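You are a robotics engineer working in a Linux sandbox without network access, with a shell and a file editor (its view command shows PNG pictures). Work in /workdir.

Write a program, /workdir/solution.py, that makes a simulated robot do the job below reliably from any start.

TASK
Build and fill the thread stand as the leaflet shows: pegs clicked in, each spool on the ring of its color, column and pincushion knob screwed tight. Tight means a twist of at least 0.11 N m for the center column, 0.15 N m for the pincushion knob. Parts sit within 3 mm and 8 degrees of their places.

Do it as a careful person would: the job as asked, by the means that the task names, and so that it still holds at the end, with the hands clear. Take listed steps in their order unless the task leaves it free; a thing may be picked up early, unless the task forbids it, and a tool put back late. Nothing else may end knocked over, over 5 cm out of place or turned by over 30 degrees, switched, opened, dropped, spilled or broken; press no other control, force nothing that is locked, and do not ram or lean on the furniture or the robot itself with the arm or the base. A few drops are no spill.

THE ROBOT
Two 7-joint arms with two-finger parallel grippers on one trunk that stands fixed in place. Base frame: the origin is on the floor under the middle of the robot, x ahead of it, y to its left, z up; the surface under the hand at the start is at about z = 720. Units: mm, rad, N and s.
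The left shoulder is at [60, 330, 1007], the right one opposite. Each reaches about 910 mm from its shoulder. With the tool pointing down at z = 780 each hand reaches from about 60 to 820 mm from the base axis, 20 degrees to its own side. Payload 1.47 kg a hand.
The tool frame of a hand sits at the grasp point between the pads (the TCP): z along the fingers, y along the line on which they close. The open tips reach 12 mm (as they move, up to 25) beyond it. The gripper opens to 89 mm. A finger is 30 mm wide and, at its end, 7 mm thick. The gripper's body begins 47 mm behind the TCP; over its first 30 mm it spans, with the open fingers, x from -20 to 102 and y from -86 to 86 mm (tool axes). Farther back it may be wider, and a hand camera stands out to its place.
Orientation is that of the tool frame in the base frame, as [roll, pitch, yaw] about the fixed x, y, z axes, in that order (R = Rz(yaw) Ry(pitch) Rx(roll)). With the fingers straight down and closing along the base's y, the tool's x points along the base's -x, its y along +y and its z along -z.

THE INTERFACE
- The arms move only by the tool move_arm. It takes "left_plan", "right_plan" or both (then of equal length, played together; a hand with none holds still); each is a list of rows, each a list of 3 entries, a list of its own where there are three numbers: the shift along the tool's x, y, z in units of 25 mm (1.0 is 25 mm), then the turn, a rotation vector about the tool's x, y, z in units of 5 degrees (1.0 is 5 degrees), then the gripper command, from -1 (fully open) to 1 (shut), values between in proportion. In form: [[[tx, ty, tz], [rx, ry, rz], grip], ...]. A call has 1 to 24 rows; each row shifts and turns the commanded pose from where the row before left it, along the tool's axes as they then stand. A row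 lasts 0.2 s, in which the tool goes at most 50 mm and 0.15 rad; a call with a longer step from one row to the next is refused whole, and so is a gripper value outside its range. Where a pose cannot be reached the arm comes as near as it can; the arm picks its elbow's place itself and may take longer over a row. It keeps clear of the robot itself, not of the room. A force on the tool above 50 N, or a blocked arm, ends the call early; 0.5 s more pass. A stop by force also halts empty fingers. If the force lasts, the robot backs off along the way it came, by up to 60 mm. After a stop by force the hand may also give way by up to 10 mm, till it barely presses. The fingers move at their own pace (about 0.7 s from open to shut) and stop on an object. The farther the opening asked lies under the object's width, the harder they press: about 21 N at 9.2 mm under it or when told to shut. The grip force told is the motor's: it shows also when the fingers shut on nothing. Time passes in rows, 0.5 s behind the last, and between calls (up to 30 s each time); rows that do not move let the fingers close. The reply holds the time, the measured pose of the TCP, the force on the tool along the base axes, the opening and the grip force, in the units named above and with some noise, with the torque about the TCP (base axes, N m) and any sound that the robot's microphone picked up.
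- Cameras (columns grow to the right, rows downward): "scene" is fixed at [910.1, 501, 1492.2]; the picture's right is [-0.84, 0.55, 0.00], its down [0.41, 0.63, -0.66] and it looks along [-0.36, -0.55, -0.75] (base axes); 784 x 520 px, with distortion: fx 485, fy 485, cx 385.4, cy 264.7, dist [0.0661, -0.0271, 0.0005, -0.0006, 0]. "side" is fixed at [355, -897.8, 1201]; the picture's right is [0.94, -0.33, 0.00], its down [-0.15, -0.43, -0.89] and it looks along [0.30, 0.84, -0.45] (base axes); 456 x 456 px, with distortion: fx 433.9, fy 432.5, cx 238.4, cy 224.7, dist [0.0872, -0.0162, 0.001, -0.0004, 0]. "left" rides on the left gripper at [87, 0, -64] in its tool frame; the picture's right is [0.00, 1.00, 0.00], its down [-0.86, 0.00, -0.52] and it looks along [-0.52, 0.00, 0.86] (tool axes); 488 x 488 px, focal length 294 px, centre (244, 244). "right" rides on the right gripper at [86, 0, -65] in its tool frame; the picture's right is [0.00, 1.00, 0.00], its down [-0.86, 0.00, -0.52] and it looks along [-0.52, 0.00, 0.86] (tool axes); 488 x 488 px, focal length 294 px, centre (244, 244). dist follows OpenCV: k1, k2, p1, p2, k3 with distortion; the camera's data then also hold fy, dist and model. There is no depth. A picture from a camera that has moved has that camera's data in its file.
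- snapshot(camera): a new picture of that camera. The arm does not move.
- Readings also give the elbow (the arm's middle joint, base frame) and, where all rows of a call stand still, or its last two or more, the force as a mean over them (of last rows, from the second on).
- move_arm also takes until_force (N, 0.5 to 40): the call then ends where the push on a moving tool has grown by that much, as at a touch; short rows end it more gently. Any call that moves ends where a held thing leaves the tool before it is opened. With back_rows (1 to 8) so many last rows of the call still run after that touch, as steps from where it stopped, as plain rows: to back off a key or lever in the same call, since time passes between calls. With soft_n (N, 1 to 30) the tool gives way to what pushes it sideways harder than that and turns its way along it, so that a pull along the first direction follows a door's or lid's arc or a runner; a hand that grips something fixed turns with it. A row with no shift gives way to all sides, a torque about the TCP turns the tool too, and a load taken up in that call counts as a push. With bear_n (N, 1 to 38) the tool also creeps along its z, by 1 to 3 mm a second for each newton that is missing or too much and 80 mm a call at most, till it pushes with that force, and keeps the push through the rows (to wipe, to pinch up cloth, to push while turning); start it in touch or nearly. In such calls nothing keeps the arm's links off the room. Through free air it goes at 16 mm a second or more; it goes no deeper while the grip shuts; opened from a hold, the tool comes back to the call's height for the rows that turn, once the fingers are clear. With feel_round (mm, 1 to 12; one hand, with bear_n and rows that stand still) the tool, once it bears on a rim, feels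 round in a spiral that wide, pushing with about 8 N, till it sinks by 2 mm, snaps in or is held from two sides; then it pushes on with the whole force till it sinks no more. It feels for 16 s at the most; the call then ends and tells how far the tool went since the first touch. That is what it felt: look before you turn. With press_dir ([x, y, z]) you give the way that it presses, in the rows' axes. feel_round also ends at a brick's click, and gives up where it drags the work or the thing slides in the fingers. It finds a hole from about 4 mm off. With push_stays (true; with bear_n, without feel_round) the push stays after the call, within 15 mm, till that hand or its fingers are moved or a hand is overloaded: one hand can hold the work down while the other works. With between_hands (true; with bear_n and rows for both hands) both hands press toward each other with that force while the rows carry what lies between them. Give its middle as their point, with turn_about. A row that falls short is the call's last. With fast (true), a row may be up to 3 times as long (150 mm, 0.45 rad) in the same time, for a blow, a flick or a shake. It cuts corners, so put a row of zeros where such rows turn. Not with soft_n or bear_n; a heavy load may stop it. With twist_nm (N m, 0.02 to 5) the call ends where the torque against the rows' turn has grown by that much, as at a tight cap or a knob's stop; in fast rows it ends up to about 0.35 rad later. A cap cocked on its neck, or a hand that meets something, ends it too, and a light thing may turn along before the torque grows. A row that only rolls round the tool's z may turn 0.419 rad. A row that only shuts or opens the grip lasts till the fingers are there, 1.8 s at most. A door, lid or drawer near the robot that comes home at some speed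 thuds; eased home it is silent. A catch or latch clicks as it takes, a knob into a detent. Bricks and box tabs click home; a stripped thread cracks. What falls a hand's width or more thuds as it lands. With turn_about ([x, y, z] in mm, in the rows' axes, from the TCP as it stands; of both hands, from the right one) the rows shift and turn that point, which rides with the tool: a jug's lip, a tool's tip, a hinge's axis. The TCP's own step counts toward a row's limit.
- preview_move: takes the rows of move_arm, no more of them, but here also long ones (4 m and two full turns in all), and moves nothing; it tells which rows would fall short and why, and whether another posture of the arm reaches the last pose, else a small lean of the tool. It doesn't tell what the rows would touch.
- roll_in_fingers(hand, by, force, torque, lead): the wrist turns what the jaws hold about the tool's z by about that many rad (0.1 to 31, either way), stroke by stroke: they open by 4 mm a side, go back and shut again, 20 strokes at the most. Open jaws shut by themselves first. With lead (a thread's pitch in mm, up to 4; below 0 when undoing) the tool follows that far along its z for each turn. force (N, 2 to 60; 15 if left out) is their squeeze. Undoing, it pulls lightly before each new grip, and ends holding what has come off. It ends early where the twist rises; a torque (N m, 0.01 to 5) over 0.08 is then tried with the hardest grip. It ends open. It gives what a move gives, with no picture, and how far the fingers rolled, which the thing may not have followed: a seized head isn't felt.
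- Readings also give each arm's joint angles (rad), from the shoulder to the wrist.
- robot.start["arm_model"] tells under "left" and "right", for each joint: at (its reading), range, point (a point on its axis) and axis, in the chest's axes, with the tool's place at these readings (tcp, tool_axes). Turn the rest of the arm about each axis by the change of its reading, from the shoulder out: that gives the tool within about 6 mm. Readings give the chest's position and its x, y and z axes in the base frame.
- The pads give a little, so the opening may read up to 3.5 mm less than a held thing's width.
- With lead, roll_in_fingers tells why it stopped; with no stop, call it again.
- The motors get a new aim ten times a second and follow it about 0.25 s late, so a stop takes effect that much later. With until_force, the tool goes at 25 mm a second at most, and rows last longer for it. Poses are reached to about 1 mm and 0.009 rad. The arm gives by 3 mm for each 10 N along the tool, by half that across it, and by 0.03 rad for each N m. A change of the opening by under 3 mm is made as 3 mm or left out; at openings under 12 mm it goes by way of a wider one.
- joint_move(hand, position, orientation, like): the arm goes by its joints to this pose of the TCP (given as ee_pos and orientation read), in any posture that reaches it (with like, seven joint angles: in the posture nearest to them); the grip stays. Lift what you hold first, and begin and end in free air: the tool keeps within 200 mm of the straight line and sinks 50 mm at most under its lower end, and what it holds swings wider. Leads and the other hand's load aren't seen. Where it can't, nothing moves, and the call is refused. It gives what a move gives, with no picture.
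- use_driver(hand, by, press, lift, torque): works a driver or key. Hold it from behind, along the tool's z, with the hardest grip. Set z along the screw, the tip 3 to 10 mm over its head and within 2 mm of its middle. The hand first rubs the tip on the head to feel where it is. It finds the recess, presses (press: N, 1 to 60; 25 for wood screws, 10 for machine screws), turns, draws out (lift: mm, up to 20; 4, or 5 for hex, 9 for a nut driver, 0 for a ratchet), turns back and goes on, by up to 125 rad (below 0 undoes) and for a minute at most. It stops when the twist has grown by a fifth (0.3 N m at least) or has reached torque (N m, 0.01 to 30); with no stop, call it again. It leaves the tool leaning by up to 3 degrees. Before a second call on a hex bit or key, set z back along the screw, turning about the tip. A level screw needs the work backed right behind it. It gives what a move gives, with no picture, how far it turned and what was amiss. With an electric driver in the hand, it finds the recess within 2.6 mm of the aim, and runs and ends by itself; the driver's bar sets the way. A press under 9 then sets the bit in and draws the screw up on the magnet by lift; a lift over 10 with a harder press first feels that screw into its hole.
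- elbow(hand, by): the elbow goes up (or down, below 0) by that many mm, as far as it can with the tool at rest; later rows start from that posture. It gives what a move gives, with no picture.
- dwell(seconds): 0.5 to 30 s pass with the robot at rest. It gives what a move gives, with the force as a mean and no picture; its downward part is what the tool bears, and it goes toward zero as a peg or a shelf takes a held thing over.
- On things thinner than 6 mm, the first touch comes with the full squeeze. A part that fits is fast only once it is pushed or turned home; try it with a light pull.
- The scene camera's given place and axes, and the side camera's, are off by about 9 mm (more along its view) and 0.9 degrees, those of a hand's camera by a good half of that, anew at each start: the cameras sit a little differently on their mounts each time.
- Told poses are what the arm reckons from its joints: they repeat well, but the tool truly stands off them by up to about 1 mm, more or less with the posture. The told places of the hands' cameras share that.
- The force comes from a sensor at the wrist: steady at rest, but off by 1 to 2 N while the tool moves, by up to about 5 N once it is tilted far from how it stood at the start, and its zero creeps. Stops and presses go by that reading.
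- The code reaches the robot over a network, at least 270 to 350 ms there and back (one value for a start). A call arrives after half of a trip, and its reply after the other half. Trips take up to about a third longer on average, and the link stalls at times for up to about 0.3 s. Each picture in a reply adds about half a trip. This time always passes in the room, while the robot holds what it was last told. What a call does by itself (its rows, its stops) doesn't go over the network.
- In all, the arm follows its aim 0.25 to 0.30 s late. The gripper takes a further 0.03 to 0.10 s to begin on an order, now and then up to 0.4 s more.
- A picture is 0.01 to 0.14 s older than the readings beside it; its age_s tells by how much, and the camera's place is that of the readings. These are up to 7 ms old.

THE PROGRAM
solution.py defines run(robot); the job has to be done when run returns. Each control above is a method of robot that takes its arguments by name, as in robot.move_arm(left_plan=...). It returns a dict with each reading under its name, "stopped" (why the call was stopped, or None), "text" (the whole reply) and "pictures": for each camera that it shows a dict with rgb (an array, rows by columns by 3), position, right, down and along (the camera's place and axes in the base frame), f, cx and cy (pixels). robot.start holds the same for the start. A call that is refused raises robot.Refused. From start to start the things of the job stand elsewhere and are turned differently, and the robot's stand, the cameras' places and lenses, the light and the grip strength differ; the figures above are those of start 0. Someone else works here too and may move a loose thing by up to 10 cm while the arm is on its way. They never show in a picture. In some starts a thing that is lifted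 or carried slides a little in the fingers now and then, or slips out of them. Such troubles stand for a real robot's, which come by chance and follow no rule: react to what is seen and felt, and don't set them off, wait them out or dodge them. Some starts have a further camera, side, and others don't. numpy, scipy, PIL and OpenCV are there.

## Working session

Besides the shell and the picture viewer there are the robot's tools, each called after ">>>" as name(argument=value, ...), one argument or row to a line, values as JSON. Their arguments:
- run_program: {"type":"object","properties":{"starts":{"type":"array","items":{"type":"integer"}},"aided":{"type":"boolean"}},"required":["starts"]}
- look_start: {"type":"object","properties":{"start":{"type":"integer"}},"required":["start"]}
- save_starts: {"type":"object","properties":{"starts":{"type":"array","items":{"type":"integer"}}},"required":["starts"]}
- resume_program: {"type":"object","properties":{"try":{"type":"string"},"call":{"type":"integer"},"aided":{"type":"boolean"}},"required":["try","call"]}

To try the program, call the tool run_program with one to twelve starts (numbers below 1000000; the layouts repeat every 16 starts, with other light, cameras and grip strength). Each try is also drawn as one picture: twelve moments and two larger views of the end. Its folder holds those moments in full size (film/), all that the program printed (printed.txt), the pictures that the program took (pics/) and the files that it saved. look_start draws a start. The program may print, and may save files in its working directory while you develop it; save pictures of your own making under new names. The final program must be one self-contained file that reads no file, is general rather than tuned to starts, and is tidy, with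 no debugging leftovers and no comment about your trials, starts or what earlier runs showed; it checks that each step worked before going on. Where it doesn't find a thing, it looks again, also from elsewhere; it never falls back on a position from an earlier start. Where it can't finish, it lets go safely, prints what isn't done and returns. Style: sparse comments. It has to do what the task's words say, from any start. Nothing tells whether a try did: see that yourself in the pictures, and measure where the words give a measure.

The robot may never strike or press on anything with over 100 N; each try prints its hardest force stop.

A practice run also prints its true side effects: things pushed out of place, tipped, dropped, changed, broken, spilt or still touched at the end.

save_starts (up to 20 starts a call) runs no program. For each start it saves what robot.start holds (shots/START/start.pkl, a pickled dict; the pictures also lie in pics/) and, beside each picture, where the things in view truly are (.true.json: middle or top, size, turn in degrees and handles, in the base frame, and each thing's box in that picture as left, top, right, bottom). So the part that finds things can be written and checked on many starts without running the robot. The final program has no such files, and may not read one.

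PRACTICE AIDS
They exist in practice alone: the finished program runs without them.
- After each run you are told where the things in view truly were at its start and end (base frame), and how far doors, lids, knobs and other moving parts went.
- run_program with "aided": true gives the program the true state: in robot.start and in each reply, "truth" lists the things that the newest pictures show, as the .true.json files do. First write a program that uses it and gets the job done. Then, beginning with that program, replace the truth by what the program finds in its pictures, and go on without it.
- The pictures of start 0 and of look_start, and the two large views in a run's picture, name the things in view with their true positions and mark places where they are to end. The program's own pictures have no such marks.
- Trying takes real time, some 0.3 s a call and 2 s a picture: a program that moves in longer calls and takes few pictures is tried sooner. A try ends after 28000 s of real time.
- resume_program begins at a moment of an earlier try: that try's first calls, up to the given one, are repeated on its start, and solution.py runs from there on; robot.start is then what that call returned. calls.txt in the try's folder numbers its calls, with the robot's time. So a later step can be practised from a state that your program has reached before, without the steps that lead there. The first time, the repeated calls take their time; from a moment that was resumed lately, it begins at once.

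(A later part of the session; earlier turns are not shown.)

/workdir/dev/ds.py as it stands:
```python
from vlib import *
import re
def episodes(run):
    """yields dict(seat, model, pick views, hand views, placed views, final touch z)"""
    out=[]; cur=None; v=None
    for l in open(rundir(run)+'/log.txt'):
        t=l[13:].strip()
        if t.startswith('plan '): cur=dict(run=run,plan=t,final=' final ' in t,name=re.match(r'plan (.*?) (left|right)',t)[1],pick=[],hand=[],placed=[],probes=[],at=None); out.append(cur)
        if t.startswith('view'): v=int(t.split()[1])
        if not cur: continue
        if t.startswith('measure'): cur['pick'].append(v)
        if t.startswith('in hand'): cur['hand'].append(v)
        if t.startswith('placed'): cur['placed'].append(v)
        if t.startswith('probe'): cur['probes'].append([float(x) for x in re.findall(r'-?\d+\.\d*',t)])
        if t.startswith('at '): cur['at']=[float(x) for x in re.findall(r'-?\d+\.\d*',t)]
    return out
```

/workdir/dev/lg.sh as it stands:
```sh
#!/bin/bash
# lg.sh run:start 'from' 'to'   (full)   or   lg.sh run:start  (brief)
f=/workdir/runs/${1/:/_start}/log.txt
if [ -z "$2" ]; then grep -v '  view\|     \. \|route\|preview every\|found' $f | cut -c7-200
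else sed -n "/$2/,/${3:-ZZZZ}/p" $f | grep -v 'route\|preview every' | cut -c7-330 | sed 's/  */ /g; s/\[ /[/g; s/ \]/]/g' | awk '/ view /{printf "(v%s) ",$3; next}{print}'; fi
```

>>> run_program(
  starts=[35,36,40,43,45,47,48,50],
)

```text
start 35: the program ran to its end; ended at 1271 s after 696 calls; force stops 0; side effects: none; picture: runs/012_start35/film.png
truly, at the start (base frame, mm): red wooden spool middle [493.0, -7.0, 748.0], turned -165.0 degrees; orange wooden spool middle [492.0, -65.0, 748.0], turned -31.0 degrees; yellow wooden spool middle [588.0, 205.0, 748.0], turned 37.0 degrees; green wooden spool middle [520.0, -399.0, 748.0], turned 10.0 degrees; blue wooden spool middle [604.0, -388.0, 748.0], turned 10.0 degrees; purple wooden spool middle [439.0, 125.0, 735.0], turned 94.0 degrees; bobbin tier middle [715.0, 125.0, 737.0], turned -90.0 degrees; wound bobbin middle [659.0, 227.0, 732.0], turned -119.0 degrees; wound bobbin middle [579.0, 334.0, 732.0], turned 67.0 degrees; wound bobbin middle [668.0, -400.0, 732.0], turned -47.0 degrees; wound bobbin middle [639.0, -465.0, 732.0], turned 167.0 degrees; center column middle [740.0, -282.0, 738.0], turned -56.0 degrees; spool peg middle [550.0, 85.0, 759.0], turned 180.0 degrees; spool peg middle [550.0, -215.0, 759.0], turned 180.0 degrees; spool peg middle [550.0, 135.0, 759.0], turned 180.0 degrees; spool peg middle [550.0, -265.0, 759.0], turned 180.0 degrees
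truly, at the end (base frame, mm): red wooden spool middle [604.0, -33.0, 764.0], turned -146.0 degrees; orange wooden spool middle [659.0, -2.0, 764.0], turned -2.0 degrees; yellow wooden spool middle [713.0, -35.0, 764.0], turned 7.0 degrees; green wooden spool middle [711.0, -96.0, 764.0], turned -60.0 degrees; blue wooden spool middle [657.0, -126.0, 764.0], turned -81.0 degrees; purple wooden spool middle [603.0, -94.0, 764.0], turned 99.0 degrees; bobbin tier middle [658.0, -64.0, 820.0], turned -92.0 degrees; wound bobbin middle [683.0, -41.0, 821.0], turned 164.0 degrees; wound bobbin middle [636.0, -39.0, 821.0], turned 45.0 degrees; wound bobbin middle [634.0, -87.0, 821.0], turned -53.0 degrees; wound bobbin middle [681.0, -89.0, 821.0], turned -134.0 degrees; center column middle [658.0, -65.0, 789.0], turned 173.0 degrees; spool peg middle [712.0, -35.0, 763.0], turned 156.0 degrees; spool peg middle [603.0, -94.0, 763.0], turned -63.0 degrees; spool peg middle [659.0, -3.0, 763.0], turned 156.0 degrees; spool peg middle [657.0, -127.0, 763.0], turned 50.0 degrees
The thread stand is built and filled.

start 36: the program ran to its end; ended at 1330 s after 698 calls; force stops 0; side effects: none; picture: runs/012_start36/film.png
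truly, at the start (base frame, mm): red wooden spool middle [651.0, -303.0, 748.0], turned -115.0 degrees; orange wooden spool middle [451.0, 23.0, 735.0], turned -86.0 degrees; yellow wooden spool middle [682.0, 322.0, 748.0], turned 121.0 degrees; green wooden spool middle [440.0, -346.0, 735.0], turned -93.0 degrees; blue wooden spool middle [602.0, -424.0, 748.0], turned -25.0 degrees; purple wooden spool middle [492.0, 121.0, 748.0], turned -55.0 degrees; bobbin tier middle [814.0, 170.0, 735.0], turned -109.0 degrees; wound bobbin middle [601.0, 248.0, 732.0], turned -96.0 degrees; wound bobbin middle [596.0, 293.0, 732.0], turned 82.0 degrees; wound bobbin middle [730.0, -399.0, 732.0], turned 149.0 degrees; wound bobbin middle [652.0, -461.0, 732.0], turned 94.0 degrees; center column middle [737.0, 83.0, 738.0], turned 45.0 degrees; spool peg middle [550.0, 35.0, 759.0], turned -180.0 degrees; spool peg middle [550.0, -265.0, 759.0], turned -180.0 degrees; spool peg middle [550.0, 85.0, 759.0], turned -180.0 degrees; spool peg middle [550.0, -315.0, 759.0], turned -180.0 degrees
truly, at the end (base frame, mm): red wooden spool middle [602.0, -75.0, 764.0], turned 2.0 degrees; orange wooden spool middle [652.0, -39.0, 764.0], turned -40.0 degrees; yellow wooden spool middle [709.0, -64.0, 764.0], turned -173.0 degrees; green wooden spool middle [716.0, -125.0, 764.0], turned 72.0 degrees; blue wooden spool middle [666.0, -161.0, 764.0], turned -138.0 degrees; purple wooden spool middle [609.0, -136.0, 764.0], turned -29.0 degrees; bobbin tier middle [660.0, -100.0, 820.0], turned -88.0 degrees; wound bobbin middle [683.0, -74.0, 821.0], turned 90.0 degrees; wound bobbin middle [635.0, -77.0, 821.0], turned 92.0 degrees; wound bobbin middle [637.0, -124.0, 821.0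], turned 91.0 degrees; wound bobbin middle [685.0, -122.0, 821.0], turned 149.0 degrees; center column middle [659.0, -101.0, 789.0], turned -122.0 degrees; spool peg middle [709.0, -64.0, 763.0], turned 148.0 degrees; spool peg middle [609.0, -137.0, 763.0], turned -56.0 degrees; spool peg middle [653.0, -39.0, 763.0], turned 164.0 degrees; spool peg middle [666.0, -162.0, 763.0], turned 47.0 degrees
orange spool: the orange spool lay otherwise than it had seemed
pincushion knob: the knob lay otherwise than it had seemed
The thread stand is built and filled.

start 40: the program ran to its end; ended at 1057 s after 611 calls; force stops 0; side effects: none; picture: runs/012_start40/film.png
truly, at the start (base frame, mm): red wooden spool middle [628.0, -327.0, 748.0], turned -92.0 degrees; orange wooden spool middle [497.0, 288.0, 748.0], turned 42.0 degrees; yellow wooden spool middle [553.0, 449.0, 748.0], turned -152.0 degrees; green wooden spool middle [539.0, -263.0, 748.0], turned -49.0 degrees; blue wooden spool middle [610.0, -245.0, 748.0], turned -70.0 degrees; purple wooden spool middle [451.0, 189.0, 735.0], turned -85.0 degrees; bobbin tier middle [715.0, 275.0, 737.0], turned -90.0 degrees; wound bobbin middle [703.0, 535.0, 726.0], turned 128.0 degrees; wound bobbin middle [690.0, 348.0, 732.0], turned 16.0 degrees; wound bobbin middle [607.0, -192.0, 732.0], turned 122.0 degrees; wound bobbin middle [726.0, -315.0, 732.0], turned -112.0 degrees; center column middle [677.0, -61.0, 738.0], turned 129.0 degrees; spool peg middle [550.0, 235.0, 759.0], turned 180.0 degrees; spool peg middle [550.0, -65.0, 759.0], turned 180.0 degrees; spool peg middle [550.0, 285.0, 759.0], turned 180.0 degrees; spool peg middle [550.0, -115.0, 759.0], turned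 180.0 degrees
truly, at the end (base frame, mm): red wooden spool middle [592.0, 117.0, 764.0], turned 97.0 degrees; orange wooden spool middle [647.0, 147.0, 764.0], turned 120.0 degrees; yellow wooden spool middle [701.0, 115.0, 764.0], turned -132.0 degrees; green wooden spool middle [699.0, 53.0, 764.0], turned -120.0 degrees; blue wooden spool middle [644.0, 24.0, 764.0], turned 159.0 degrees; purple wooden spool middle [591.0, 55.0, 764.0], turned -19.0 degrees; bobbin tier middle [646.0, 84.0, 820.0], turned -93.0 degrees; wound bobbin middle [635.0, 289.0, 736.0], turned 179.0 degrees; wound bobbin middle [671.0, 107.0, 821.0], turned -21.0 degrees; wound bobbin middle [624.0, 110.0, 821.0], turned 171.0 degrees; wound bobbin middle [620.0, 62.0, 821.0], turned -120.0 degrees; center column middle [646.0, 85.0, 789.0], turned 41.0 degrees; spool peg middle [700.0, 115.0, 763.0], turned -118.0 degrees; spool peg middle [591.0, 55.0, 763.0], turned 157.0 degrees; spool peg middle [647.0, 147.0, 763.0], turned -31.0 degrees; spool peg middle [644.0, 23.0, 763.0], turned -155.0 degrees
purple spool: the purple spool lay otherwise than it had seemed
bobbin 2: the left arm didn't get there
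Stopped: there is no way to take the bobbin.
   raise Trouble(f"there is no way to take the {parts[0].name}")
<run_path>.Trouble: there is no way to take the bobbin

Not done: bobbin 4, pincushion knob

start 43: the program ran to its end; ended at 1280 s after 727 calls; force stops 0; side effects: none; picture: runs/012_start43/film.png
truly, at the start (base frame, mm): red wooden spool middle [442.0, -182.0, 735.0], turned -83.0 degrees; orange wooden spool middle [518.0, 96.0, 748.0], turned -165.0 degrees; yellow wooden spool middle [681.0, 356.0, 748.0], turned 107.0 degrees; green wooden spool middle [541.0, -348.0, 748.0], turned -138.0 degrees; blue wooden spool middle [688.0, -321.0, 748.0], turned 97.0 degrees; purple wooden spool middle [620.0, 220.0, 748.0], turned -117.0 degrees; bobbin tier middle [791.0, 273.0, 736.0], turned 38.0 degrees; wound bobbin middle [517.0, 257.0, 732.0], turned 18.0 degrees; wound bobbin middle [572.0, 387.0, 732.0], turned 125.0 degrees; wound bobbin middle [654.0, -408.0, 732.0], turned -153.0 degrees; wound bobbin middle [679.0, -368.0, 732.0], turned -78.0 degrees; center column middle [767.0, -17.0, 737.0], turned -39.0 degrees; spool peg middle [550.0, 135.0, 759.0], turned 180.0 degrees; spool peg middle [550.0, -165.0, 759.0], turned 180.0 degrees; spool peg middle [550.0, 185.0, 759.0], turned 180.0 degrees; spool peg middle [550.0, -215.0, 759.0], turned 180.0 degrees
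truly, at the end (base frame, mm): red wooden spool middle [606.0, 28.0, 764.0], turned 35.0 degrees; orange wooden spool middle [663.0, 54.0, 764.0], turned 10.0 degrees; yellow wooden spool middle [713.0, 17.0, 764.0], turned 152.0 degrees; green wooden spool middle [708.0, -44.0, 764.0], turned 176.0 degrees; blue wooden spool middle [651.0, -70.0, 764.0], turned -38.0 degrees; purple wooden spool middle [601.0, -34.0, 764.0], turned 177.0 degrees; bobbin tier middle [657.0, -8.0, 820.0], turned -8.0 degrees; wound bobbin middle [684.0, 13.0, 821.0], turned -74.0 degrees; wound bobbin middle [637.0, 20.0, 821.0], turned 102.0 degrees; wound bobbin middle [677.0, -34.0, 821.0], turned -105.0 degrees; wound bobbin middle [630.0, -27.0, 821.0], turned -80.0 degrees; center column middle [656.0, -8.0, 789.0], turned 70.0 degrees; spool peg middle [713.0, 17.0, 763.0], turned -65.0 degrees; spool peg middle [600.0, -34.0, 763.0], turned -95.0 degrees; spool peg middle [662.0, 53.0, 763.0], turned -44.0 degrees; spool peg middle [651.0, -70.0, 763.0], turned 33.0 degrees
The thread stand is built and filled.

start 45: the program ran to its end; ended at 1404 s after 786 calls; force stops 0; side effects: none; picture: runs/012_start45/film.png
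truly, at the start (base frame, mm): red wooden spool middle [449.0, -372.0, 735.0], turned 91.0 degrees; orange wooden spool middle [599.0, 92.0, 748.0], turned 170.0 degrees; yellow wooden spool middle [678.0, 337.0, 748.0], turned -106.0 degrees; green wooden spool middle [482.0, -309.0, 748.0], turned -93.0 degrees; blue wooden spool middle [697.0, -448.0, 748.0], turned -41.0 degrees; purple wooden spool middle [449.0, 61.0, 735.0], turned -90.0 degrees; bobbin tier middle [730.0, 139.0, 737.0], turned 77.0 degrees; wound bobbin middle [555.0, 249.0, 732.0], turned 43.0 degrees; wound bobbin middle [761.0, 270.0, 732.0], turned -4.0 degrees; wound bobbin middle [591.0, -374.0, 732.0], turned -178.0 degrees; wound bobbin middle [708.0, -363.0, 732.0], turned 116.0 degrees; center column middle [664.0, -200.0, 738.0], turned 101.0 degrees; spool peg middle [550.0, 85.0, 759.0], turned 180.0 degrees; spool peg middle [550.0, -215.0, 759.0], turned 180.0 degrees; spool peg middle [550.0, 135.0, 759.0], turned 180.0 degrees; spool peg middle [550.0, -265.0, 759.0], turned 180.0 degrees
truly, at the end (base frame, mm): red wooden spool middle [606.0, -30.0, 764.0], turned 73.0 degrees; orange wooden spool middle [661.0, -1.0, 764.0], turned 107.0 degrees; yellow wooden spool middle [713.0, -35.0, 764.0], turned -34.0 degrees; green wooden spool middle [709.0, -96.0, 764.0], turned -167.0 degrees; blue wooden spool middle [655.0, -125.0, 764.0], turned -153.0 degrees; purple wooden spool middle [603.0, -92.0, 764.0], turned -42.0 degrees; bobbin tier middle [659.0, -63.0, 820.0], turned -7.0 degrees; wound bobbin middle [685.0, -42.0, 821.0], turned -56.0 degrees; wound bobbin middle [638.0, -36.0, 821.0], turned -3.0 degrees; wound bobbin middle [680.0, -89.0, 821.0],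 turned -123.0 degrees; wound bobbin middle [632.0, -83.0, 821.0], turned 131.0 degrees; center column middle [658.0, -63.0, 789.0], turned -102.0 degrees; spool peg middle [713.0, -34.0, 763.0], turned 174.0 degrees; spool peg middle [603.0, -92.0, 763.0], turned -88.0 degrees; spool peg middle [660.0, -1.0, 763.0], turned 152.0 degrees; spool peg middle [655.0, -125.0, 763.0], turned 54.0 degrees
yellow spool: the yellow spool wasn't where it had been seen
red spool: the red spool lay otherwise than it had seemed
pincushion knob: the knob lay otherwise than it had seemed
The thread stand is built and filled.

start 47: the program ran to its end; ended at 1405 s after 801 calls; force stops 0; side effects: none; picture: runs/012_start47/film.png
truly, at the start (base frame, mm): red wooden spool middle [443.0, -22.0, 735.0], turned -81.0 degrees; orange wooden spool middle [605.0, -79.0, 748.0], turned -4.0 degrees; yellow wooden spool middle [533.0, 383.0, 748.0], turned -69.0 degrees; green wooden spool middle [494.0, 141.0, 748.0], turned -173.0 degrees; blue wooden spool middle [639.0, -277.0, 748.0], turned 46.0 degrees; purple wooden spool middle [603.0, 231.0, 748.0], turned -45.0 degrees; bobbin tier middle [779.0, 385.0, 737.0], turned -123.0 degrees; wound bobbin middle [616.0, 441.0, 732.0], turned 130.0 degrees; wound bobbin middle [678.0, 416.0, 732.0], turned -11.0 degrees; wound bobbin middle [650.0, -217.0, 732.0], turned 150.0 degrees; wound bobbin middle [592.0, -237.0, 732.0], turned 93.0 degrees; center column middle [761.0, -94.0, 737.0], turned 127.0 degrees; spool peg middle [550.0, 235.0, 759.0], turned -180.0 degrees; spool peg middle [550.0, -65.0, 759.0], turned -180.0 degrees; spool peg middle [550.0, 285.0, 759.0], turned -180.0 degrees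; spool peg middle [550.0, -115.0, 759.0], turned -180.0 degrees
truly, at the end (base frame, mm): red wooden spool middle [602.0, 120.0, 764.0], turned 9.0 degrees; orange wooden spool middle [656.0, 149.0, 764.0], turned 162.0 degrees; yellow wooden spool middle [709.0, 118.0, 764.0], turned -10.0 degrees; green wooden spool middle [709.0, 56.0, 764.0], turned -134.0 degrees; blue wooden spool middle [654.0, 25.0, 764.0], turned -94.0 degrees; purple wooden spool middle [601.0, 57.0, 764.0], turned 174.0 degrees; bobbin tier middle [655.0, 88.0, 820.0], turned -89.0 degrees; wound bobbin middle [631.0, 111.0, 821.0], turned 116.0 degrees; wound bobbin middle [679.0, 112.0, 821.0], turned -65.0 degrees; wound bobbin middle [632.0, 64.0, 821.0], turned 166.0 degrees; wound bobbin middle [680.0, 64.0, 821.0], turned 131.0 degrees; center column middle [655.0, 88.0, 789.0], turned -15.0 degrees; spool peg middle [709.0, 118.0, 763.0], turned -167.0 degrees; spool peg middle [600.0, 57.0, 763.0], turned 151.0 degrees; spool peg middle [655.0, 149.0, 763.0], turned -52.0 degrees; spool peg middle [654.0, 25.0, 763.0], turned -164.0 degrees
peg at red: the left arm didn't get there
orange spool: the orange spool wasn't where it had been seen
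bobbin 4: the right arm didn't get there
bobbin 4: the left arm didn't get there
pincushion knob: the knob lay otherwise than it had seemed
The thread stand is built and filled.

start 48: the program ran to its end; ended at 1238 s after 704 calls; force stops 0; side effects: none; picture: runs/012_start48/film.png
truly, at the start (base frame, mm): red wooden spool middle [594.0, -271.0, 748.0], turned 13.0 degrees; orange wooden spool middle [651.0, 77.0, 748.0], turned -70.0 degrees; yellow wooden spool middle [598.0, 304.0, 748.0], turned -108.0 degrees; green wooden spool middle [490.0, -120.0, 748.0], turned 53.0 degrees; blue wooden spool middle [595.0, -395.0, 748.0], turned -180.0 degrees; purple wooden spool middle [460.0, 82.0, 745.0], turned 138.0 degrees; bobbin tier middle [790.0, 191.0, 736.0], turned 11.0 degrees; wound bobbin middle [524.0, 244.0, 732.0], turned 175.0 degrees; wound bobbin middle [581.0, 205.0, 732.0], turned -89.0 degrees; wound bobbin middle [594.0, -488.0, 732.0], turned 107.0 degrees; wound bobbin middle [638.0, -447.0, 732.0], turned 51.0 degrees; center column middle [767.0, -146.0, 737.0], turned -130.0 degrees; spool peg middle [550.0, 35.0, 759.0], turned 180.0 degrees; spool peg middle [550.0, -265.0, 759.0], turned 180.0 degrees; spool peg middle [550.0, 85.0, 759.0], turned 180.0 degrees; spool peg middle [550.0, -315.0, 759.0], turned 180.0 degrees
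truly, at the end (base frame, mm): red wooden spool middle [603.0, -76.0, 764.0], turned 132.0 degrees; orange wooden spool middle [659.0, -47.0, 764.0], turned -2.0 degrees; yellow wooden spool middle [710.0, -79.0, 764.0], turned -49.0 degrees; green wooden spool middle [710.0, -141.0, 764.0], turned -38.0 degrees; blue wooden spool middle [656.0, -171.0, 764.0], turned -2.0 degrees; purple wooden spool middle [602.0, -138.0, 764.0], turned -132.0 degrees; bobbin tier middle [657.0, -109.0, 820.0], turned -5.0 degrees; wound bobbin middle [636.0, -82.0, 821.0], turned 147.0 degrees; wound bobbin middle [683.0, -86.0, 821.0], turned -85.0 degrees; wound bobbin middle [679.0, -134.0, 821.0], turned 175.0 degrees; wound bobbin middle [631.0, -130.0, 821.0], turned 62.0 degrees; center column middle [657.0, -109.0, 789.0], turned -47.0 degrees; spool peg middle [711.0, -80.0, 763.0], turned 144.0 degrees; spool peg middle [602.0, -139.0, 763.0], turned 63.0 degrees; spool peg middle [658.0, -47.0, 763.0], turned 174.0 degrees; spool peg middle [655.0, -171.0, 763.0], turned 13.0 degrees
The thread stand is built and filled.

start 50: the program ran to its end; ended at 1280 s after 722 calls; force stops 0; side effects: none; picture: runs/012_start50/film.png
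truly, at the start (base frame, mm): red wooden spool middle [512.0, -357.0, 748.0], turned 62.0 degrees; orange wooden spool middle [592.0, -213.0, 748.0], turned -27.0 degrees; yellow wooden spool middle [600.0, 321.0, 748.0], turned -102.0 degrees; green wooden spool middle [568.0, -391.0, 748.0], turned -77.0 degrees; blue wooden spool middle [607.0, -334.0, 748.0], turned -155.0 degrees; purple wooden spool middle [440.0, -65.0, 735.0], turned -82.0 degrees; bobbin tier middle [734.0, 87.0, 737.0], turned -174.0 degrees; wound bobbin middle [490.0, 246.0, 732.0], turned -161.0 degrees; wound bobbin middle [539.0, 223.0, 732.0], turned -91.0 degrees; wound bobbin middle [681.0, -391.0, 732.0], turned 61.0 degrees; wound bobbin middle [653.0, -441.0, 732.0], turned 158.0 degrees; center column middle [750.0, -470.0, 738.0], turned -23.0 degrees; spool peg middle [550.0, 85.0, 759.0], turned 180.0 degrees; spool peg middle [550.0, -215.0, 759.0], turned 180.0 degrees; spool peg middle [550.0, 135.0, 759.0], turned 180.0 degrees; spool peg middle [550.0, -265.0, 759.0], turned 180.0 degrees
truly, at the end (base frame, mm): red wooden spool middle [606.0, -22.0, 764.0], turned 169.0 degrees; orange wooden spool middle [660.0, 7.0, 764.0], turned -75.0 degrees; yellow wooden spool middle [714.0, -27.0, 764.0], turned -43.0 degrees; green wooden spool middle [710.0, -89.0, 764.0], turned -145.0 degrees; blue wooden spool middle [655.0, -118.0, 764.0], turned 83.0 degrees; purple wooden spool middle [603.0, -85.0, 764.0], turned 78.0 degrees; bobbin tier middle [658.0, -56.0, 820.0], turned -93.0 degrees; wound bobbin middle [636.0, -31.0, 821.0], turned -172.0 degrees; wound bobbin middle [683.0, -33.0, 821.0], turned -108.0 degrees; wound bobbin middle [633.0, -78.0,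 821.0], turned 40.0 degrees; wound bobbin middle [681.0, -81.0, 821.0], turned -140.0 degrees; center column middle [658.0, -56.0, 789.0], turned -125.0 degrees; spool peg middle [713.0, -28.0, 763.0], turned 119.0 degrees; spool peg middle [603.0, -85.0, 763.0], turned -2.0 degrees; spool peg middle [660.0, 6.0, 763.0], turned 166.0 degrees; spool peg middle [655.0, -118.0, 763.0], turned 28.0 degrees
The thread stand is built and filled.
```

```bash
cd /workdir; awk '{print $1,$2,$3,$4}' tmp/mon.txt | sed -n '1~6p' | tr '\n' ';'; echo; dev/lg.sh 012:40 | sed -n '/===== bobbin 2/,$p' | cut -c1-190 | head -60
```

```text
  966] ===== bobbin 2
  966] plan bobbin left final pitch -10 w 20.6 depth 3.4 open 34.6 [701.9 538.  748.5   1.6   0.2   0. ] [620.8 110.7 842.3   1.8   0.2   0. ]
  970] measure bobbin [702.1 535.5 725.3] moved [ 0.2 -0.3 -0.3] tilt 0.0 0.76 0.76
  972] measure bobbin [702.  535.5 725.6] moved [-0.1  0.   0.3] tilt 0.0 0.68 0.56
  978] gripped 20.4 [ 6.7 -0.2 21.6]
  982] SETBACK the left arm didn't get there
  996] plan bobbin right final pitch 5 w 20.6 depth 3.4 open 34.6 [ 607.1 -191.2  753.8   -2.1    0.1   -0. ] [621.  109.7 841.7  -1.3   0.1   0. ]
  999] measure bobbin [ 606.4 -192.5  731.7] moved [-0.2 -0.3  0.3] tilt 0.0 0.82 0.82
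 1002] measure bobbin [ 606.4 -192.5  731.6] moved [ 0.   0.  -0.1] tilt 0.0 0.9 0.88
 1007] gripped 19.2 [-2.4  0.1 21.8]
 1010] carrier tier [644.6  84.3 807.8] 43.5 0.75
 1010] in hand [0.1 0.  0.1] [ 0.002 -0.     0.   ] [0.53] slid [-1.5  0.   1.3] [ 0.04 -0.    0.  ] 0.59
 1013] carrier tier [644.7  84.2 807.8] 43.4 0.74
 1018] probe [0.4 0.9] -16.6 0.9
 1018] at [ 0.4  0.9 -0.4] 0.9
 1020] carrier tier [644.6  84.2 807.8] 42.1 0.61
 1020] placed bobbin 2 [0.3 0.1 0.8] -0.0 0.71
 1020] ===== bobbin 3
 1020] plan bobbin right final pitch 0 w 20.6 depth 4.2 open 34.6 [ 725.5 -315.2  752.9   -1.9    0.    -0. ] [619.3  61.4 840.7  -2.1   0.   -0. ]
 1026] measure bobbin [ 725.4 -315.6  731.6] moved [-0.1 -0.4  0.2] tilt 0.0 0.86 0.86
 1028] measure bobbin [ 725.4 -315.6  731.9] moved [-0.  -0.   0.3] tilt 0.0 0.89 0.83
 1033] gripped 20.4 [ 0.2 -0.5 20.8]
 1037] carrier tier [644.6  84.  807.7] 41.8 0.73
 1037] in hand [-0.   0.1 -0.2] [ 0.002  0.    -0.   ] [0.75] slid [-0.7  0.1  0.2] [0.03 0.   0.  ] 0.76
 1039] carrier tier [644.6  84.  807.8] 41.7 0.75
 1044] probe [ 0.1 -0.2] -15.4 0.3
 1044] at [ 0.1 -0.2  0.8] 0.3
 1047] carrier tier [645.6  84.7 807.8] 41.7 0.74
 1047] placed bobbin 3 [-0.2  0.3  2.1] -0.0 0.79
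 1047] ===== bobbin 4
 1047] Traceback (most recent call last):
 "solution.py", line 1836, in run
ilder.fill(seat)
~~~~~~~~~~^^^^^^
 "solution.py", line 1808, in fill
rt, final = self.choose(self.candidates(seat), self.seat_pose(seat), seat.depth)
            ~~~~~~~~~~~^^^^^^^^^^^^^^^^^^^^^^^^^^^^^^^^^^^^^^^^^^^^^^^^^^^^^^^^^
 "solution.py", line 1422, in choose
ise Trouble(f"there is no way to take the {parts[0].name}")
ath>.Trouble: there is no way to take the bobbin
awk: fatal: cannot open file `tmp/mon.txt' for reading: No such file or directory
```

View /workdir/runs/012_start40/film.png

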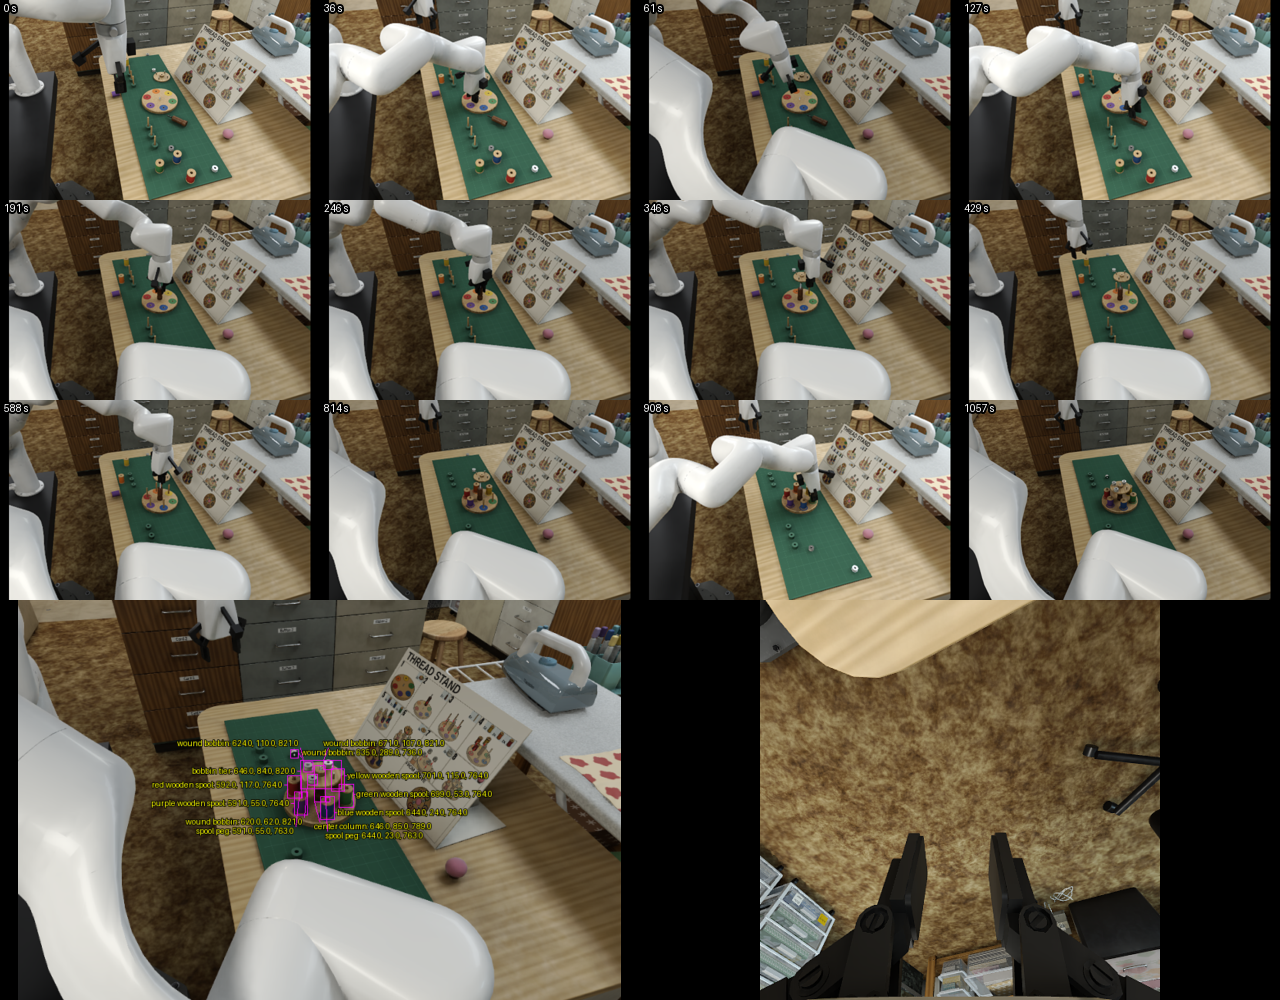

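```bash
cd /workdir; for s in 40 47; do echo "#### $s"; grep -n -B4 -A14 "SETBACK.*get there" runs/012_start$s/log.txt | grep -v 'route\|preview\| view ' | cut -d']' -f2- | sed 's/  */ /g; s/\[ /[/g; s/ \]/]/g' | cut -c1-230; done
```

```text
#### 40
 gripped 20.4 [6.7 -0.2 21.6]
 . l [701.8 538.1 771.9] [1.57 0.17 0.] F [-0.3 -0.1 -0.5] T -0.01 w 20.4 27.5 q [-0.2 -1.8]
 . l [611.4 213.8 875.] [1.79 -0.06 -0.02] F [-0.3 -0.7 -0.4] T -0.02 w 0.0 22.7 q [-0.1 -1.2] | stopped in row 9 (left hand): the held thing left the tool; the commanded pose is now the measured one
 SETBACK the left arm didn't get there
 . l [611.6 213.8 875.2] [1.79 -0.06 -0.02] F [-0.6 -0.3 -0.4] T 0.0 w 0.0 22.8 q [-0.1 -1.2]
 . l [611.6 213.8 875.2] [1.79 -0.06 -0.02] F [-0.5 -0.3 -0.3] T -0.01 w 34.8 0.1 q [-0.1 -1.2]
 . l [611.6 213.6 895.4] [1.79 -0.06 -0.02] F [-0.6 -0.4 -0.3] T 0.0 w 34.8 0.1 q [-0.1 -1.2]
 . l [599.3 279.6 871.2] [1.76 -0. -0.] F [-0.8 -0.2 -0.4] T 0.0 w 88.8 0.0 q [-0.1 -1.3]
 . l [616.9 187. 870.5] [1.76 0.25 0.05] F [-0.3 0.1 0.] T -0.01 w 88.8 0.0 q [-0.1 -1.]
 found bobbin [699.6 135.2 752.] 90 0.54
 . l [499.6 559.9 920.2] [1.98 0. -0.] F [-0.2 -0.3 -0.2] T -0.01 w 88.8 0.1 q [-0.3 -1.7]
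 plan bobbin right final pitch 5 w 20.6 depth 3.4 open 34.6 [607.1 -191.2 753.8 -2.1 0.1 -0.] [621. 109.7 841.7 -1.3 0.1 0.]
#### 47
 carrier base [647.4 85.3 724.7] 31.7 0.75
 . l [592.1 114.3 821.9] [0.03 -0. -0.] F [0.1 -0.1 -0.3] T 0.0 w 0.0 22.7 q [-0. -2.7] | stopped in row 5 (left hand): the held thing left the tool; the commanded pose is now the measured one
 SETBACK the left arm didn't get there
 . l [592.2 114.3 822.] [0.03 -0. -0.] F [-0.1 -0.2 -0.3] T -0.01 w 0.0 22.9 q [-0. -2.7]
 . l [592.2 114.3 822.] [0.03 -0. -0.] F [-0.1 -0.2 -0.3] T -0.01 w 20.6 0.1 q [-0. -2.7]
 . l [592.7 114. 842.2] [0.03 -0. -0.] F [0.1 -0.4 -0.3] T 0.0 w 20.6 0.0 q [-0. -2.7]
 . l [660.4 144.6 885.7] [0.42 -0. -0.] F [-0.2 -0.4 -0.3] T 0.0 w 88.9 0.0 q [-0.1 -2.5]
 . l [573.9 106.5 885.4] [0.41 0.1 -0.23] F [-1.1 -0.4 -0.3] T -0.01 w 88.9 0.0 q [-0.1 -2.1]
 found peg [587.4 98.9 744.1] 90 0.62
 plan peg left pitch 85 w 7 depth 1.1 open 21 [564.5 95.6 768. 0.2 -0. -0.1] [531.9 252.1 780.5 2.4 -1. -1.1]
 . l [605.1 104.8 808.1] [0.18 -0.02 -0.09] F [-0.3 -0.2 -0.2] T 0.0 w 59.8 0.1 q [-0. -2.6]
--
 gripped 20.3 [-6.7 -0.4 21.4]
 . r [594.8 -234.4 777.5] [-2.44 0.11 -0.13] F [-0.7 -0.4 1.] T 0.01 w 20.3 27.7 q [-0.3 -0.9]
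 . r [590.2 -39.5 841.1] [-2.93 0.04 -0.16] F [-0.5 -0.1 1.2] T 0.01 w 0.0 21.8 q [-0.5 0.1] | stopped in row 5 (right hand): the held thing left the tool; the commanded pose is now the measured one
 SETBACK the right arm didn't get there
 . r [590.2 -39.5 841.1] [-2.93 0.04 -0.16] F [-0.4 -0.1 1.1] T 0.01 w 0.0 21.8 q [-0.5 0.1]
 . r [590.2 -39.4 841.1] [-2.93 0.04 -0.16] F [-0.6 -0.3 1.] T 0.02 w 34.6 0.0 q [-0.5 0.1]
 . r [590.1 -39.4 860.7] [-2.93 0.04 -0.16] F [-0.4 -0.6 0.9] T 0.03 w 34.6 0.0 q [-0.5 0.1]
 . r [513.4 -55.1 869.9] [-2.94 -0. 0.] F [-0.8 -0.6 0.8] T 0.01 w 88.9 0.1 q [-0.5 0.2]
 . r [605.6 -36.9 869.3] [-2.94 -0.05 0.24] F [-0.2 0. 1.1] T 0.01 w 88.9 0.0 q [-0.4 0.1]
 found bobbin [588.2 -119.9 730.3] 0 0.87
 . r [500. -560.7 919.6] [-1.98 0. 0.] F [-0.6 -0.2 0.8] T 0.01 w 88.9 0.0 q [-0.7 -1.8]
 plan bobbin left final pitch 0 w 20.6 depth 4.2 open 34.6 [588.2 -119.9 751.7 -0.2 -0. 0.] [671.9 63.3 839.6 2. 0. -0.]
--
 gripped 19.2 [-0.2 -0.1 20.8]
 . l [588.7 -119.1 775.8] [-0.18 0. -0.] F [-0.2 -0.7 -0.4] T -0.02 w 19.2 27.7 q [0.4 -2.5]
 . l [603.4 -44.3 888.5] [0.49 0. 0.] F [-0.2 -0.8 -0.3] T -0.02 w 0.0 22.9 q [0.3 -1.9] | heard: thud | stopped in row 8 (left hand): the held thing left the tool; the commanded pose is now the measured one
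 SETBACK the left arm didn't get there
 . l [603.4 -44.4 888.5] [0.49 0. 0.] F [-0.3 -0.7 -0.3] T -0.02 w 0.0 22.1 q [0.3 -1.9]
 . l [603.4 -44.4 888.5] [0.49 0. 0.] F [-0.3 -0.8 -0.3] T -0.02 w 34.6 0.0 q [0.3 -1.9]
 . l [603.5 -44.9 908.4] [0.49 0. 0.] F [-0.1 -0.9 -0.4] T -0.02 w 34.6 0.1 q [0.3 -1.9]
 . l [669.4 -8.2 869.7] [0.49 0. -0.] F [-0.3 -0.7 -0.1] T -0.02 w 88.9 0.0 q [0.3 -2.]
 . l [586.6 -52.9 870.] [0.5 0.12 -0.22] F [-1.1 -0.6 -0.2] T -0.02 w 88.9 0.1 q [0.2 -1.7]
 found bobbin [600.8 -70.4 730.4] 0 0.92
 plan bobbin left final pitch 0 w 20.6 depth 4.2 open 34.6 [600.8 -70.4 751.9 2.8 -0. -0.] [671.9 63.3 839.6 2.7 0. -0.]
 . l [530.3 -45.1 791.5] [2.79 0. 0.] F [-0.2 -0.8 -0.5] T -0.02 w 59.5 0.1 q [-0.1 0.3]
```

```bash
cd /workdir; cat dev/st.py | head -20; python3 dev/st.py 012:35 012:36 012:40 012:43 012:45 012:47 012:48 012:50; for s in 35 36 40 43 45 47 48 50; do echo "$s: $(grep 'twist\|placed center\|placed pinc\|placed bobbin tier' runs/012_start$s/log.txt | cut -d']' -f2- | sed 's/  */ /g; s/\[ /[/g; s/ \]/]/g' | tr '\n' ';')"; done
```

```text
from ds import *
for run in sys.argv[1:]:
    print(run, ' '.join('%s%s:%d'%(e['name'][:3],e['plan'].split(e['name'])[1][1],len(e['probes'])) for e in episodes(run) if e['final'] and e['probes']))
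012:35 colr:1 pegr:1 pegr:1 pegl:1 pegr:1 pegr:1 pegr:1 yelr:1 orar:1 redr:1 purr:1 blur:1 grer:1 tiel:1 bobl:1 bobl:1 bobr:1 bobr:1 knor:3
012:36 colr:1 pegr:1 pegr:1 pegl:1 pegr:1 pegr:1 pegr:1 yell:1 orar:1 redr:1 purr:1 blur:1 grer:1 tiel:1 bobl:1 bobl:1 bobr:5 bobr:1 knor:1
012:40 coll:1 pegl:1 pegl:1 pegl:1 pegl:1 pegl:1 pegl:2 yell:1 oral:1 redr:1 purl:1 blur:1 grer:6 tiel:1 bobl:1 bobr:1 bobr:1
012:43 colr:1 pegl:1 pegl:1 pegl:1 pegr:1 pegr:1 pegr:1 yell:1 oral:1 redr:1 purl:1 blur:1 grer:1 tiel:1 bobl:1 bobl:1 bobr:4 bobr:1 knor:1
012:45 colr:1 pegr:1 pegr:1 pegl:1 pegr:1 pegr:1 pegr:1 yell:1 orar:1 redr:1 purl:1 blur:4 grer:12 tiel:1 bobl:1 bobl:3 bobr:1 bobr:1 knor:5
012:47 coll:1 pegl:1 pegl:1 pegl:1 pegl:1 pegl:1 pegl:1 yell:1 oral:6 redr:1 purl:1 blur:1 grel:1 tiel:1 bobl:1 bobl:1 bobr:1 bobl:1 knol:1
012:48 colr:1 pegr:1 pegr:1 pegl:1 pegr:1 pegr:1 pegr:1 yell:1 oral:1 redr:1 purr:1 blur:1 grer:1 tiel:1 bobr:1 bobl:1 bobr:1 bobr:1 knor:1
012:50 colr:1 pegr:1 pegr:1 pegl:1 pegr:1 pegr:1 pegr:1 yell:1 orar:1 redr:1 purr:1 blur:1 grer:1 tier:1 bobr:1 bobr:1 bobr:1 bobr:1 knor:1
35:  twist 0.2 6.1; placed center column [0.1 -0.2 -0.2] 0.0 0.7; placed bobbin tier [-0.7 0.5 0.7] 0.1 0.79; twist 0.2 5.9; placed pincushion knob [-0.4 -0.8 0.1] 0.0 0.64;
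36:  twist 0.2 5.5; placed center column [0.3 -0.4 -0.5] 0.0 0.55; placed bobbin tier [0. 0.7 0.8] 0.6 0.76; twist 0.21 4.9; placed pincushion knob [-0.2 -0.8 2.] -0.0 0.71;
40:  twist 0.2 5.1; placed center column [0.1 -0.4 -0.8] -0.0 0.59; placed bobbin tier [-0.2 -0.6 0.1] -0.2 0.75;
43:  twist 0.2 5.1; placed center column [0.1 -0.3 -0.4] 0.0 0.65; placed bobbin tier [0.5 -0.1 0.5] -0.5 0.74; twist 0.21 6.7; placed pincushion knob [0.1 -1. 0.1] -0.0 0.69;
45:  twist 0.19 4.8; placed center column [0. -0.3 -0.5] -0.0 0.52; placed bobbin tier [0.4 -0.5 1.] -0.1 0.76; twist 0.22 5.3; placed pincushion knob [-0.7 -0.7 0.1] -0.0 0.69;
47:  twist 0.21 4.5; placed center column [0.1 -0.4 -0.6] 0.0 0.51; placed bobbin tier [0.5 0.7 0.9] 0.3 0.78; twist 0.2 4.9; placed pincushion knob [-0.6 -0.7 0.8] -0.0 0.76;
48:  twist 0.2 4.8; placed center column [0.1 -0.2 0.2] 0.0 0.62; placed bobbin tier [0.5 -0.1 0.6] -0.4 0.77; twist 0.2 5.4; placed pincushion knob [-0.2 -0.8 0.7] 0.0 0.67;
50:  twist 0.2 5.0; placed center column [0.2 -0.2 0.1] -0.0 0.53; placed bobbin tier [1. 0.1 0.6] 0.3 0.74; twist 0.22 5.1; placed pincushion knob [-0.2 -0.7 0.4] -0.0 0.73;
```

```bash
cd /workdir; grep -A12 "SETBACK.*get there" runs/012_start40/log.txt | grep ' view '; grep -A40 "SETBACK.*get there" runs/012_start47/log.txt | grep ' view ' | tr '\n' ' '; cd dev; n=$(grep -A12 "SETBACK.*get there" ../runs/012_start40/log.txt | grep ' view ' | head -1 | awk '{print $(NF-1)}'); python3 vlib.py 012:40 $n:0:plain $((n+1)):0:plain $((n+2)):0
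```

```text
[2648   987]   view 104 left
[2652   990]   view 105 left
[1237   436]   view 45 left [1242   438]   view 46 left [1262   449]   view 47 left [1266   451]   view 48 left [1297   465]   view 49 left [1324   477]   view 50 left [2732  1074]   view 122 right [2736  1076]   view 123 right [2751  1087]   view 124 left [2755  1089]   view 125 left [2777  1103]   view 126 left [2781  1105]   view 127 left [2792  1112]   view 128 left [2795  1114]   view 129 left [2811  1123]   view 130 left [2818  1125]   view 131 left 
```

View /workdir/tmp/v.png

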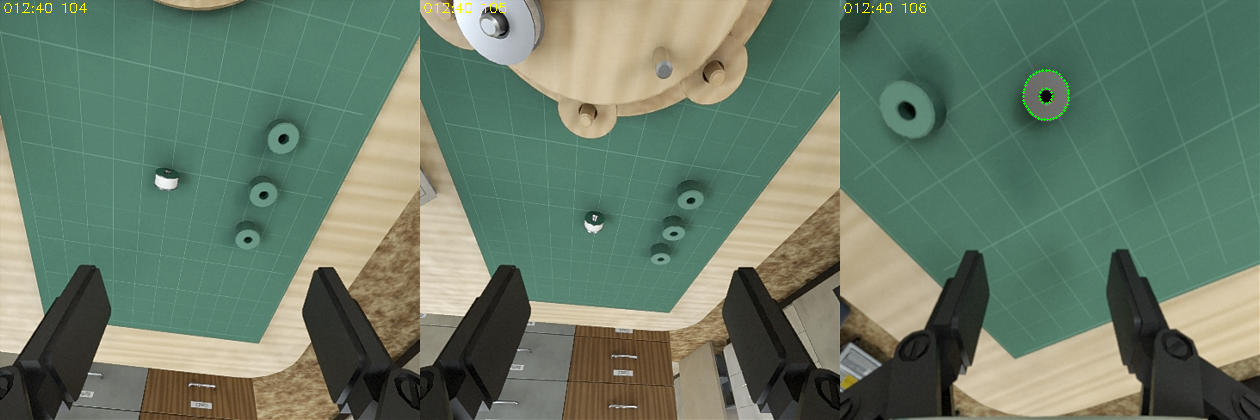

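```bash
cd /workdir; f(){ dev/lg.sh 012:$1 | sed -n "/===== $2/,/placed/p" | sed 's/  */ /g; s/\[ /[/g; s/ \]/]/g' | cut -c1-170; echo; }; f 45 'green spool'; f 45 'blue spool'; f 40 'green spool'; f 47 'orange spool'; f 36 'bobbin 3'; f 43 'bobbin 3'
```

```text
 867] ===== green spool
 867] plan green spool right final pitch 0 w 30 depth 12.0 open 44 [484.1 -309.1 770. -1.9 -0. -0.] [708.4 -97. 786.2 -3.1 0. -0.]
 872] measure green spool [484.3 -309.3 746.8] moved [0.1 -0.1 -0.2] tilt 0.0 0.8 0.8
 875] measure green spool [484.3 -309.3 746.6] moved [-0. -0. -0.3] tilt 0.0 0.78 0.74
 881] gripped 29.5 [-0.3 -0.7 13.1]
 884] carrier base [654.4 -66.8 725.2] 30.7 0.7
 884] in hand [-0.1 0.1 -0.1] [0.002 -0.001 0.] [0.67] slid [-0.3 0.1 0.] [0. -0. 0.] 0.69
 888] carrier base [654.4 -66.9 725.2] 30.7 0.71
 893] probe [-0.8 -0.] -1.5 4.1
 899] probe [1. 0.8] -1.1 5.1
 905] probe [0.1 0.1] -0.7 4.8
 910] probe [-0.7 0.6] -0.2 3.9
 916] probe [-1. 0.3] 0.0 4.8
 922] probe [0.1 -1.] 0.1 5.0
 929] probe [0.4 -1.1] -0.2 4.8
 931] at [1.2 -1.8 52.7] 0.7
 934] carrier base [654.2 -66.9 725.2] 30.7 0.7
 934] in hand [0.2 0. 0.8] [0.008 -0. 0.] [0.62] slid [-0.4 0.1 1.3] [0.01 -0. 0.] 0.64
 938] carrier base [654.3 -66.9 725.1] 30.7 0.69
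 943] probe [-0.3 -0.7] -1.1 4.9
 949] probe [1.6 -0.3] -0.5 4.8
 956] probe [1.3 1.9] -0.2 4.6
 963] probe [-0.9 1.2] 0.1 4.9
 972] probe [-1.7 -0.] -53.8 0.6
 972] at [-1.7 -0. -0.7] 0.6
 975] carrier base [654.2 -66.9 725.2] 30.7 0.68
 975] placed green spool [-0.8 -0. 0.2] -0.0 0.7

 815] ===== blue spool
 820] plan blue spool right final pitch 0 w 30 depth 12.0 open 44 [699.1 -448.7 770.2 -2.3 -0. -0.] [655.7 -128.5 786.2 -4.2 0. -0.]
 823] measure blue spool [699.4 -448.3 746.8] moved [0.3 0.4 -0.3] tilt 0.0 0.87 0.87
 825] measure blue spool [699.3 -448.2 747.] moved [-0.1 0. 0.2] tilt 0.1 0.83 0.79
 830] gripped 30.0 [-0.4 -0.5 12.9]
 835] carrier base [654.2 -66.8 725.2] 30.7 0.63
 835] in hand [-0.5 0.1 0.2] [0.006 -0. 0.] [0.75] slid [-1.2 0.1 0.8] [0.01 0. 0.] 0.77
 838] carrier base [654.3 -66.8 725.2] 30.7 0.68
 844] probe [0. 0.1] -0.7 4.6
 850] probe [1.3 -0.2] -0.2 4.7
 856] probe [0.4 0.5] -0.1 4.9
 864] probe [-0.7 -0.1] -53.6 0.8
 864] at [-0.7 -0.1 -0.3] 0.8
 867] carrier base [654.3 -66.7 725.2] 30.7 0.64
 867] placed blue spool [-0.5 0. -0.8] -0.0 0.63

 844] ===== green spool
 844] plan green spool right final pitch 10 w 30 depth 12.0 open 44 [537.6 -265.4 770.5 -1.9 0.2 -0.1] [695.7 52.9 786.6 -3.2 -0. -0.2]
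 853] measure green spool [538.8 -263.6 747.6] moved [0.5 -0.3 -0.1] tilt 0.0 0.84 0.84
 855] measure green spool [538.8 -263.6 747.6] moved [-0. -0. 0.] tilt 0.1 0.85 0.82
 861] gripped 29.5 [0.2 0.4 12.6]
 866] carrier base [645. 84.9 725.8] 29.2 0.66
 866] in hand [-0.4 0.1 0.3] [0.004 0.001 0.001] [0.7] slid [-2.5 0. 1.5] [0.02 0. 0.] 0.76
 868] wider 6 0.45 0.45
 868] carrier base [645. 84.8 725.8] 29.2 0.45
 876] probe [-0.5 -0.5] -0.6 4.1
 882] probe [0.8 -0.1] -0.2 3.9
 888] probe [0.3 0.7] -0.2 4.5
 894] probe [-0.8 1.1] 0.3 4.2
 900] probe [-1.5 -0.4] 0.0 4.3
 908] probe [-0.1 -0.5] -53.6 0.7
 908] at [-0.1 -0.5 -0.1] 0.7
 911] carrier base [644.9 84.8 725.8] 29.1 0.68
 911] placed green spool [0. 0.3 -1.1] -0.0 0.66

 686] ===== orange spool
 686] plan orange spool left final pitch 0 w 30 depth 12.0 open 44 [605.5 -77.6 769.5 -0.2 0. -0.] [644.3 147.9 785.7 4.2 0. -0.]
 697] measure orange spool [603.2 -85.2 746.6] moved [-2.2 -7.6 0.1] tilt 0.0 0.0 0.0
 697] SETBACK the orange spool wasn't where it had been seen
 697] plan orange spool left final pitch 0 w 30 depth 12.0 open 44 [577.3 -148.1 769.6 0.7 -0. -0.] [644.3 147.9 785.7 4.2 0. -0.]
 703] measure orange spool [577.9 -148.3 746.6] moved [0.6 -0.2 0.] tilt 0.0 0.85 0.85
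 706] measure orange spool [577.8 -148.2 746.3] moved [-0.1 0.1 -0.2] tilt 0.2 0.8 0.74
 711] gripped 29.7 [-0.2 0.2 13.6]
 719] carrier base [645.6 85.8 724.7] 31.4 0.69
 719] in hand [-0.2 -0.1 0.2] [0.005 0. 0.] [0.77] slid [-0.7 -0.1 0.6] [0.01 0. 0.] 0.77
 722] carrier base [645.8 85.9 724.7] 31.3 0.69
 728] probe [-0.1 0.3] -1.0 3.8
 733] probe [1.6 -0.] -0.5 5.2
 739] probe [0.8 1.4] 0.0 4.9
 745] probe [-0.5 0.8] -0.3 5.3
 750] probe [-0.8 -0.1] 0.2 5.0
 758] probe [-0. -1.6] -53.5 0.7
 758] at [-0. -1.6 -0.4] 0.7
 761] carrier base [645.8 85.9 724.7] 31.3 0.67
 761] placed orange spool [0.1 -0.9 -0.1] -0.0 0.66

 1010] ===== bobbin 3
 1015] plan bobbin right final pitch 0 w 20.6 depth 4.2 open 34.6 [726.7 -397.6 750.8 -1. 0. -0.] [622.6 -134.6 838.7 -2. 0. -0.]
 1018] measure bobbin [728.2 -398.2 729.6] moved [1.4 -0.6 0.2] tilt 0.0 0.81 0.81
 1021] measure bobbin [728.2 -398.2 729.4] moved [0.1 -0. -0.2] tilt 0.0 0.79 0.72
 1026] gripped 19.2 [0.7 -0.3 21.9]
 1030] carrier tier [645.9 -109.4 805.8] 47.8 0.76
 1030] in hand [-0.1 0.1 -0.4] [0.001 0. 0.] [0.74] slid [-0.1 0.1 -0.7] [0.01 0. 0.] 0.74
 1033] carrier tier [646.1 -109.3 805.8] 47.5 0.76
 1037] probe [-0.2 -0.7] -1.1 0.7
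 1040] probe [1.1 0.1] -0.9 0.8
 1044] probe [0.2 1.7] -0.6 0.8
 1047] probe [-0.1 0.7] 1.4 0.6
 1051] probe [-1.4 -0.1] -16.5 0.6
 1051] at [-1.4 -0.1 -0.1] 0.6
 1055] carrier tier [646.4 -108.7 805.8] 46.3 0.76
 1055] placed bobbin 3 [0.1 0.6 2.1] -0.0 0.75

 931] ===== bobbin 3
 936] plan bobbin right final pitch 0 w 20.6 depth 4.2 open 34.6 [680.1 -369.3 752.2 -2.1 0. -0.] [629. -42.1 840. -2. 0. -0.]
 939] measure bobbin [680.3 -369.3 730.7] moved [0.1 -0. -0.1] tilt 0.0 0.83 0.83
 941] measure bobbin [680.3 -369.3 730.9] moved [0. -0. 0.2] tilt 0.0 0.88 0.83
 947] gripped 20.3 [-0. -0.1 21.1]
 950] carrier tier [653.6 -19.2 807.] 43.4 0.7
 950] in hand [-0.1 0. -0.3] [0. -0. 0.] [0.78] slid [-0.4 0. -0.1] [0. -0. 0.] 0.77
 953] carrier tier [653.9 -18.8 807.] 42.9 0.75
 956] probe [0.4 -0.6] -2.5 -0.4
 960] probe [1.6 -0.1] -0.8 1.1
 963] probe [0.6 0.7] -0.3 0.7
 967] probe [-1.1 1.6] -14.3 0.6
 967] at [-1.1 1.6 0.8] 0.6
 970] carrier tier [654.2 -17.8 807.] 41.0 0.75
 970] placed bobbin 3 [0. 0. 1.8] -0.0 0.73
```

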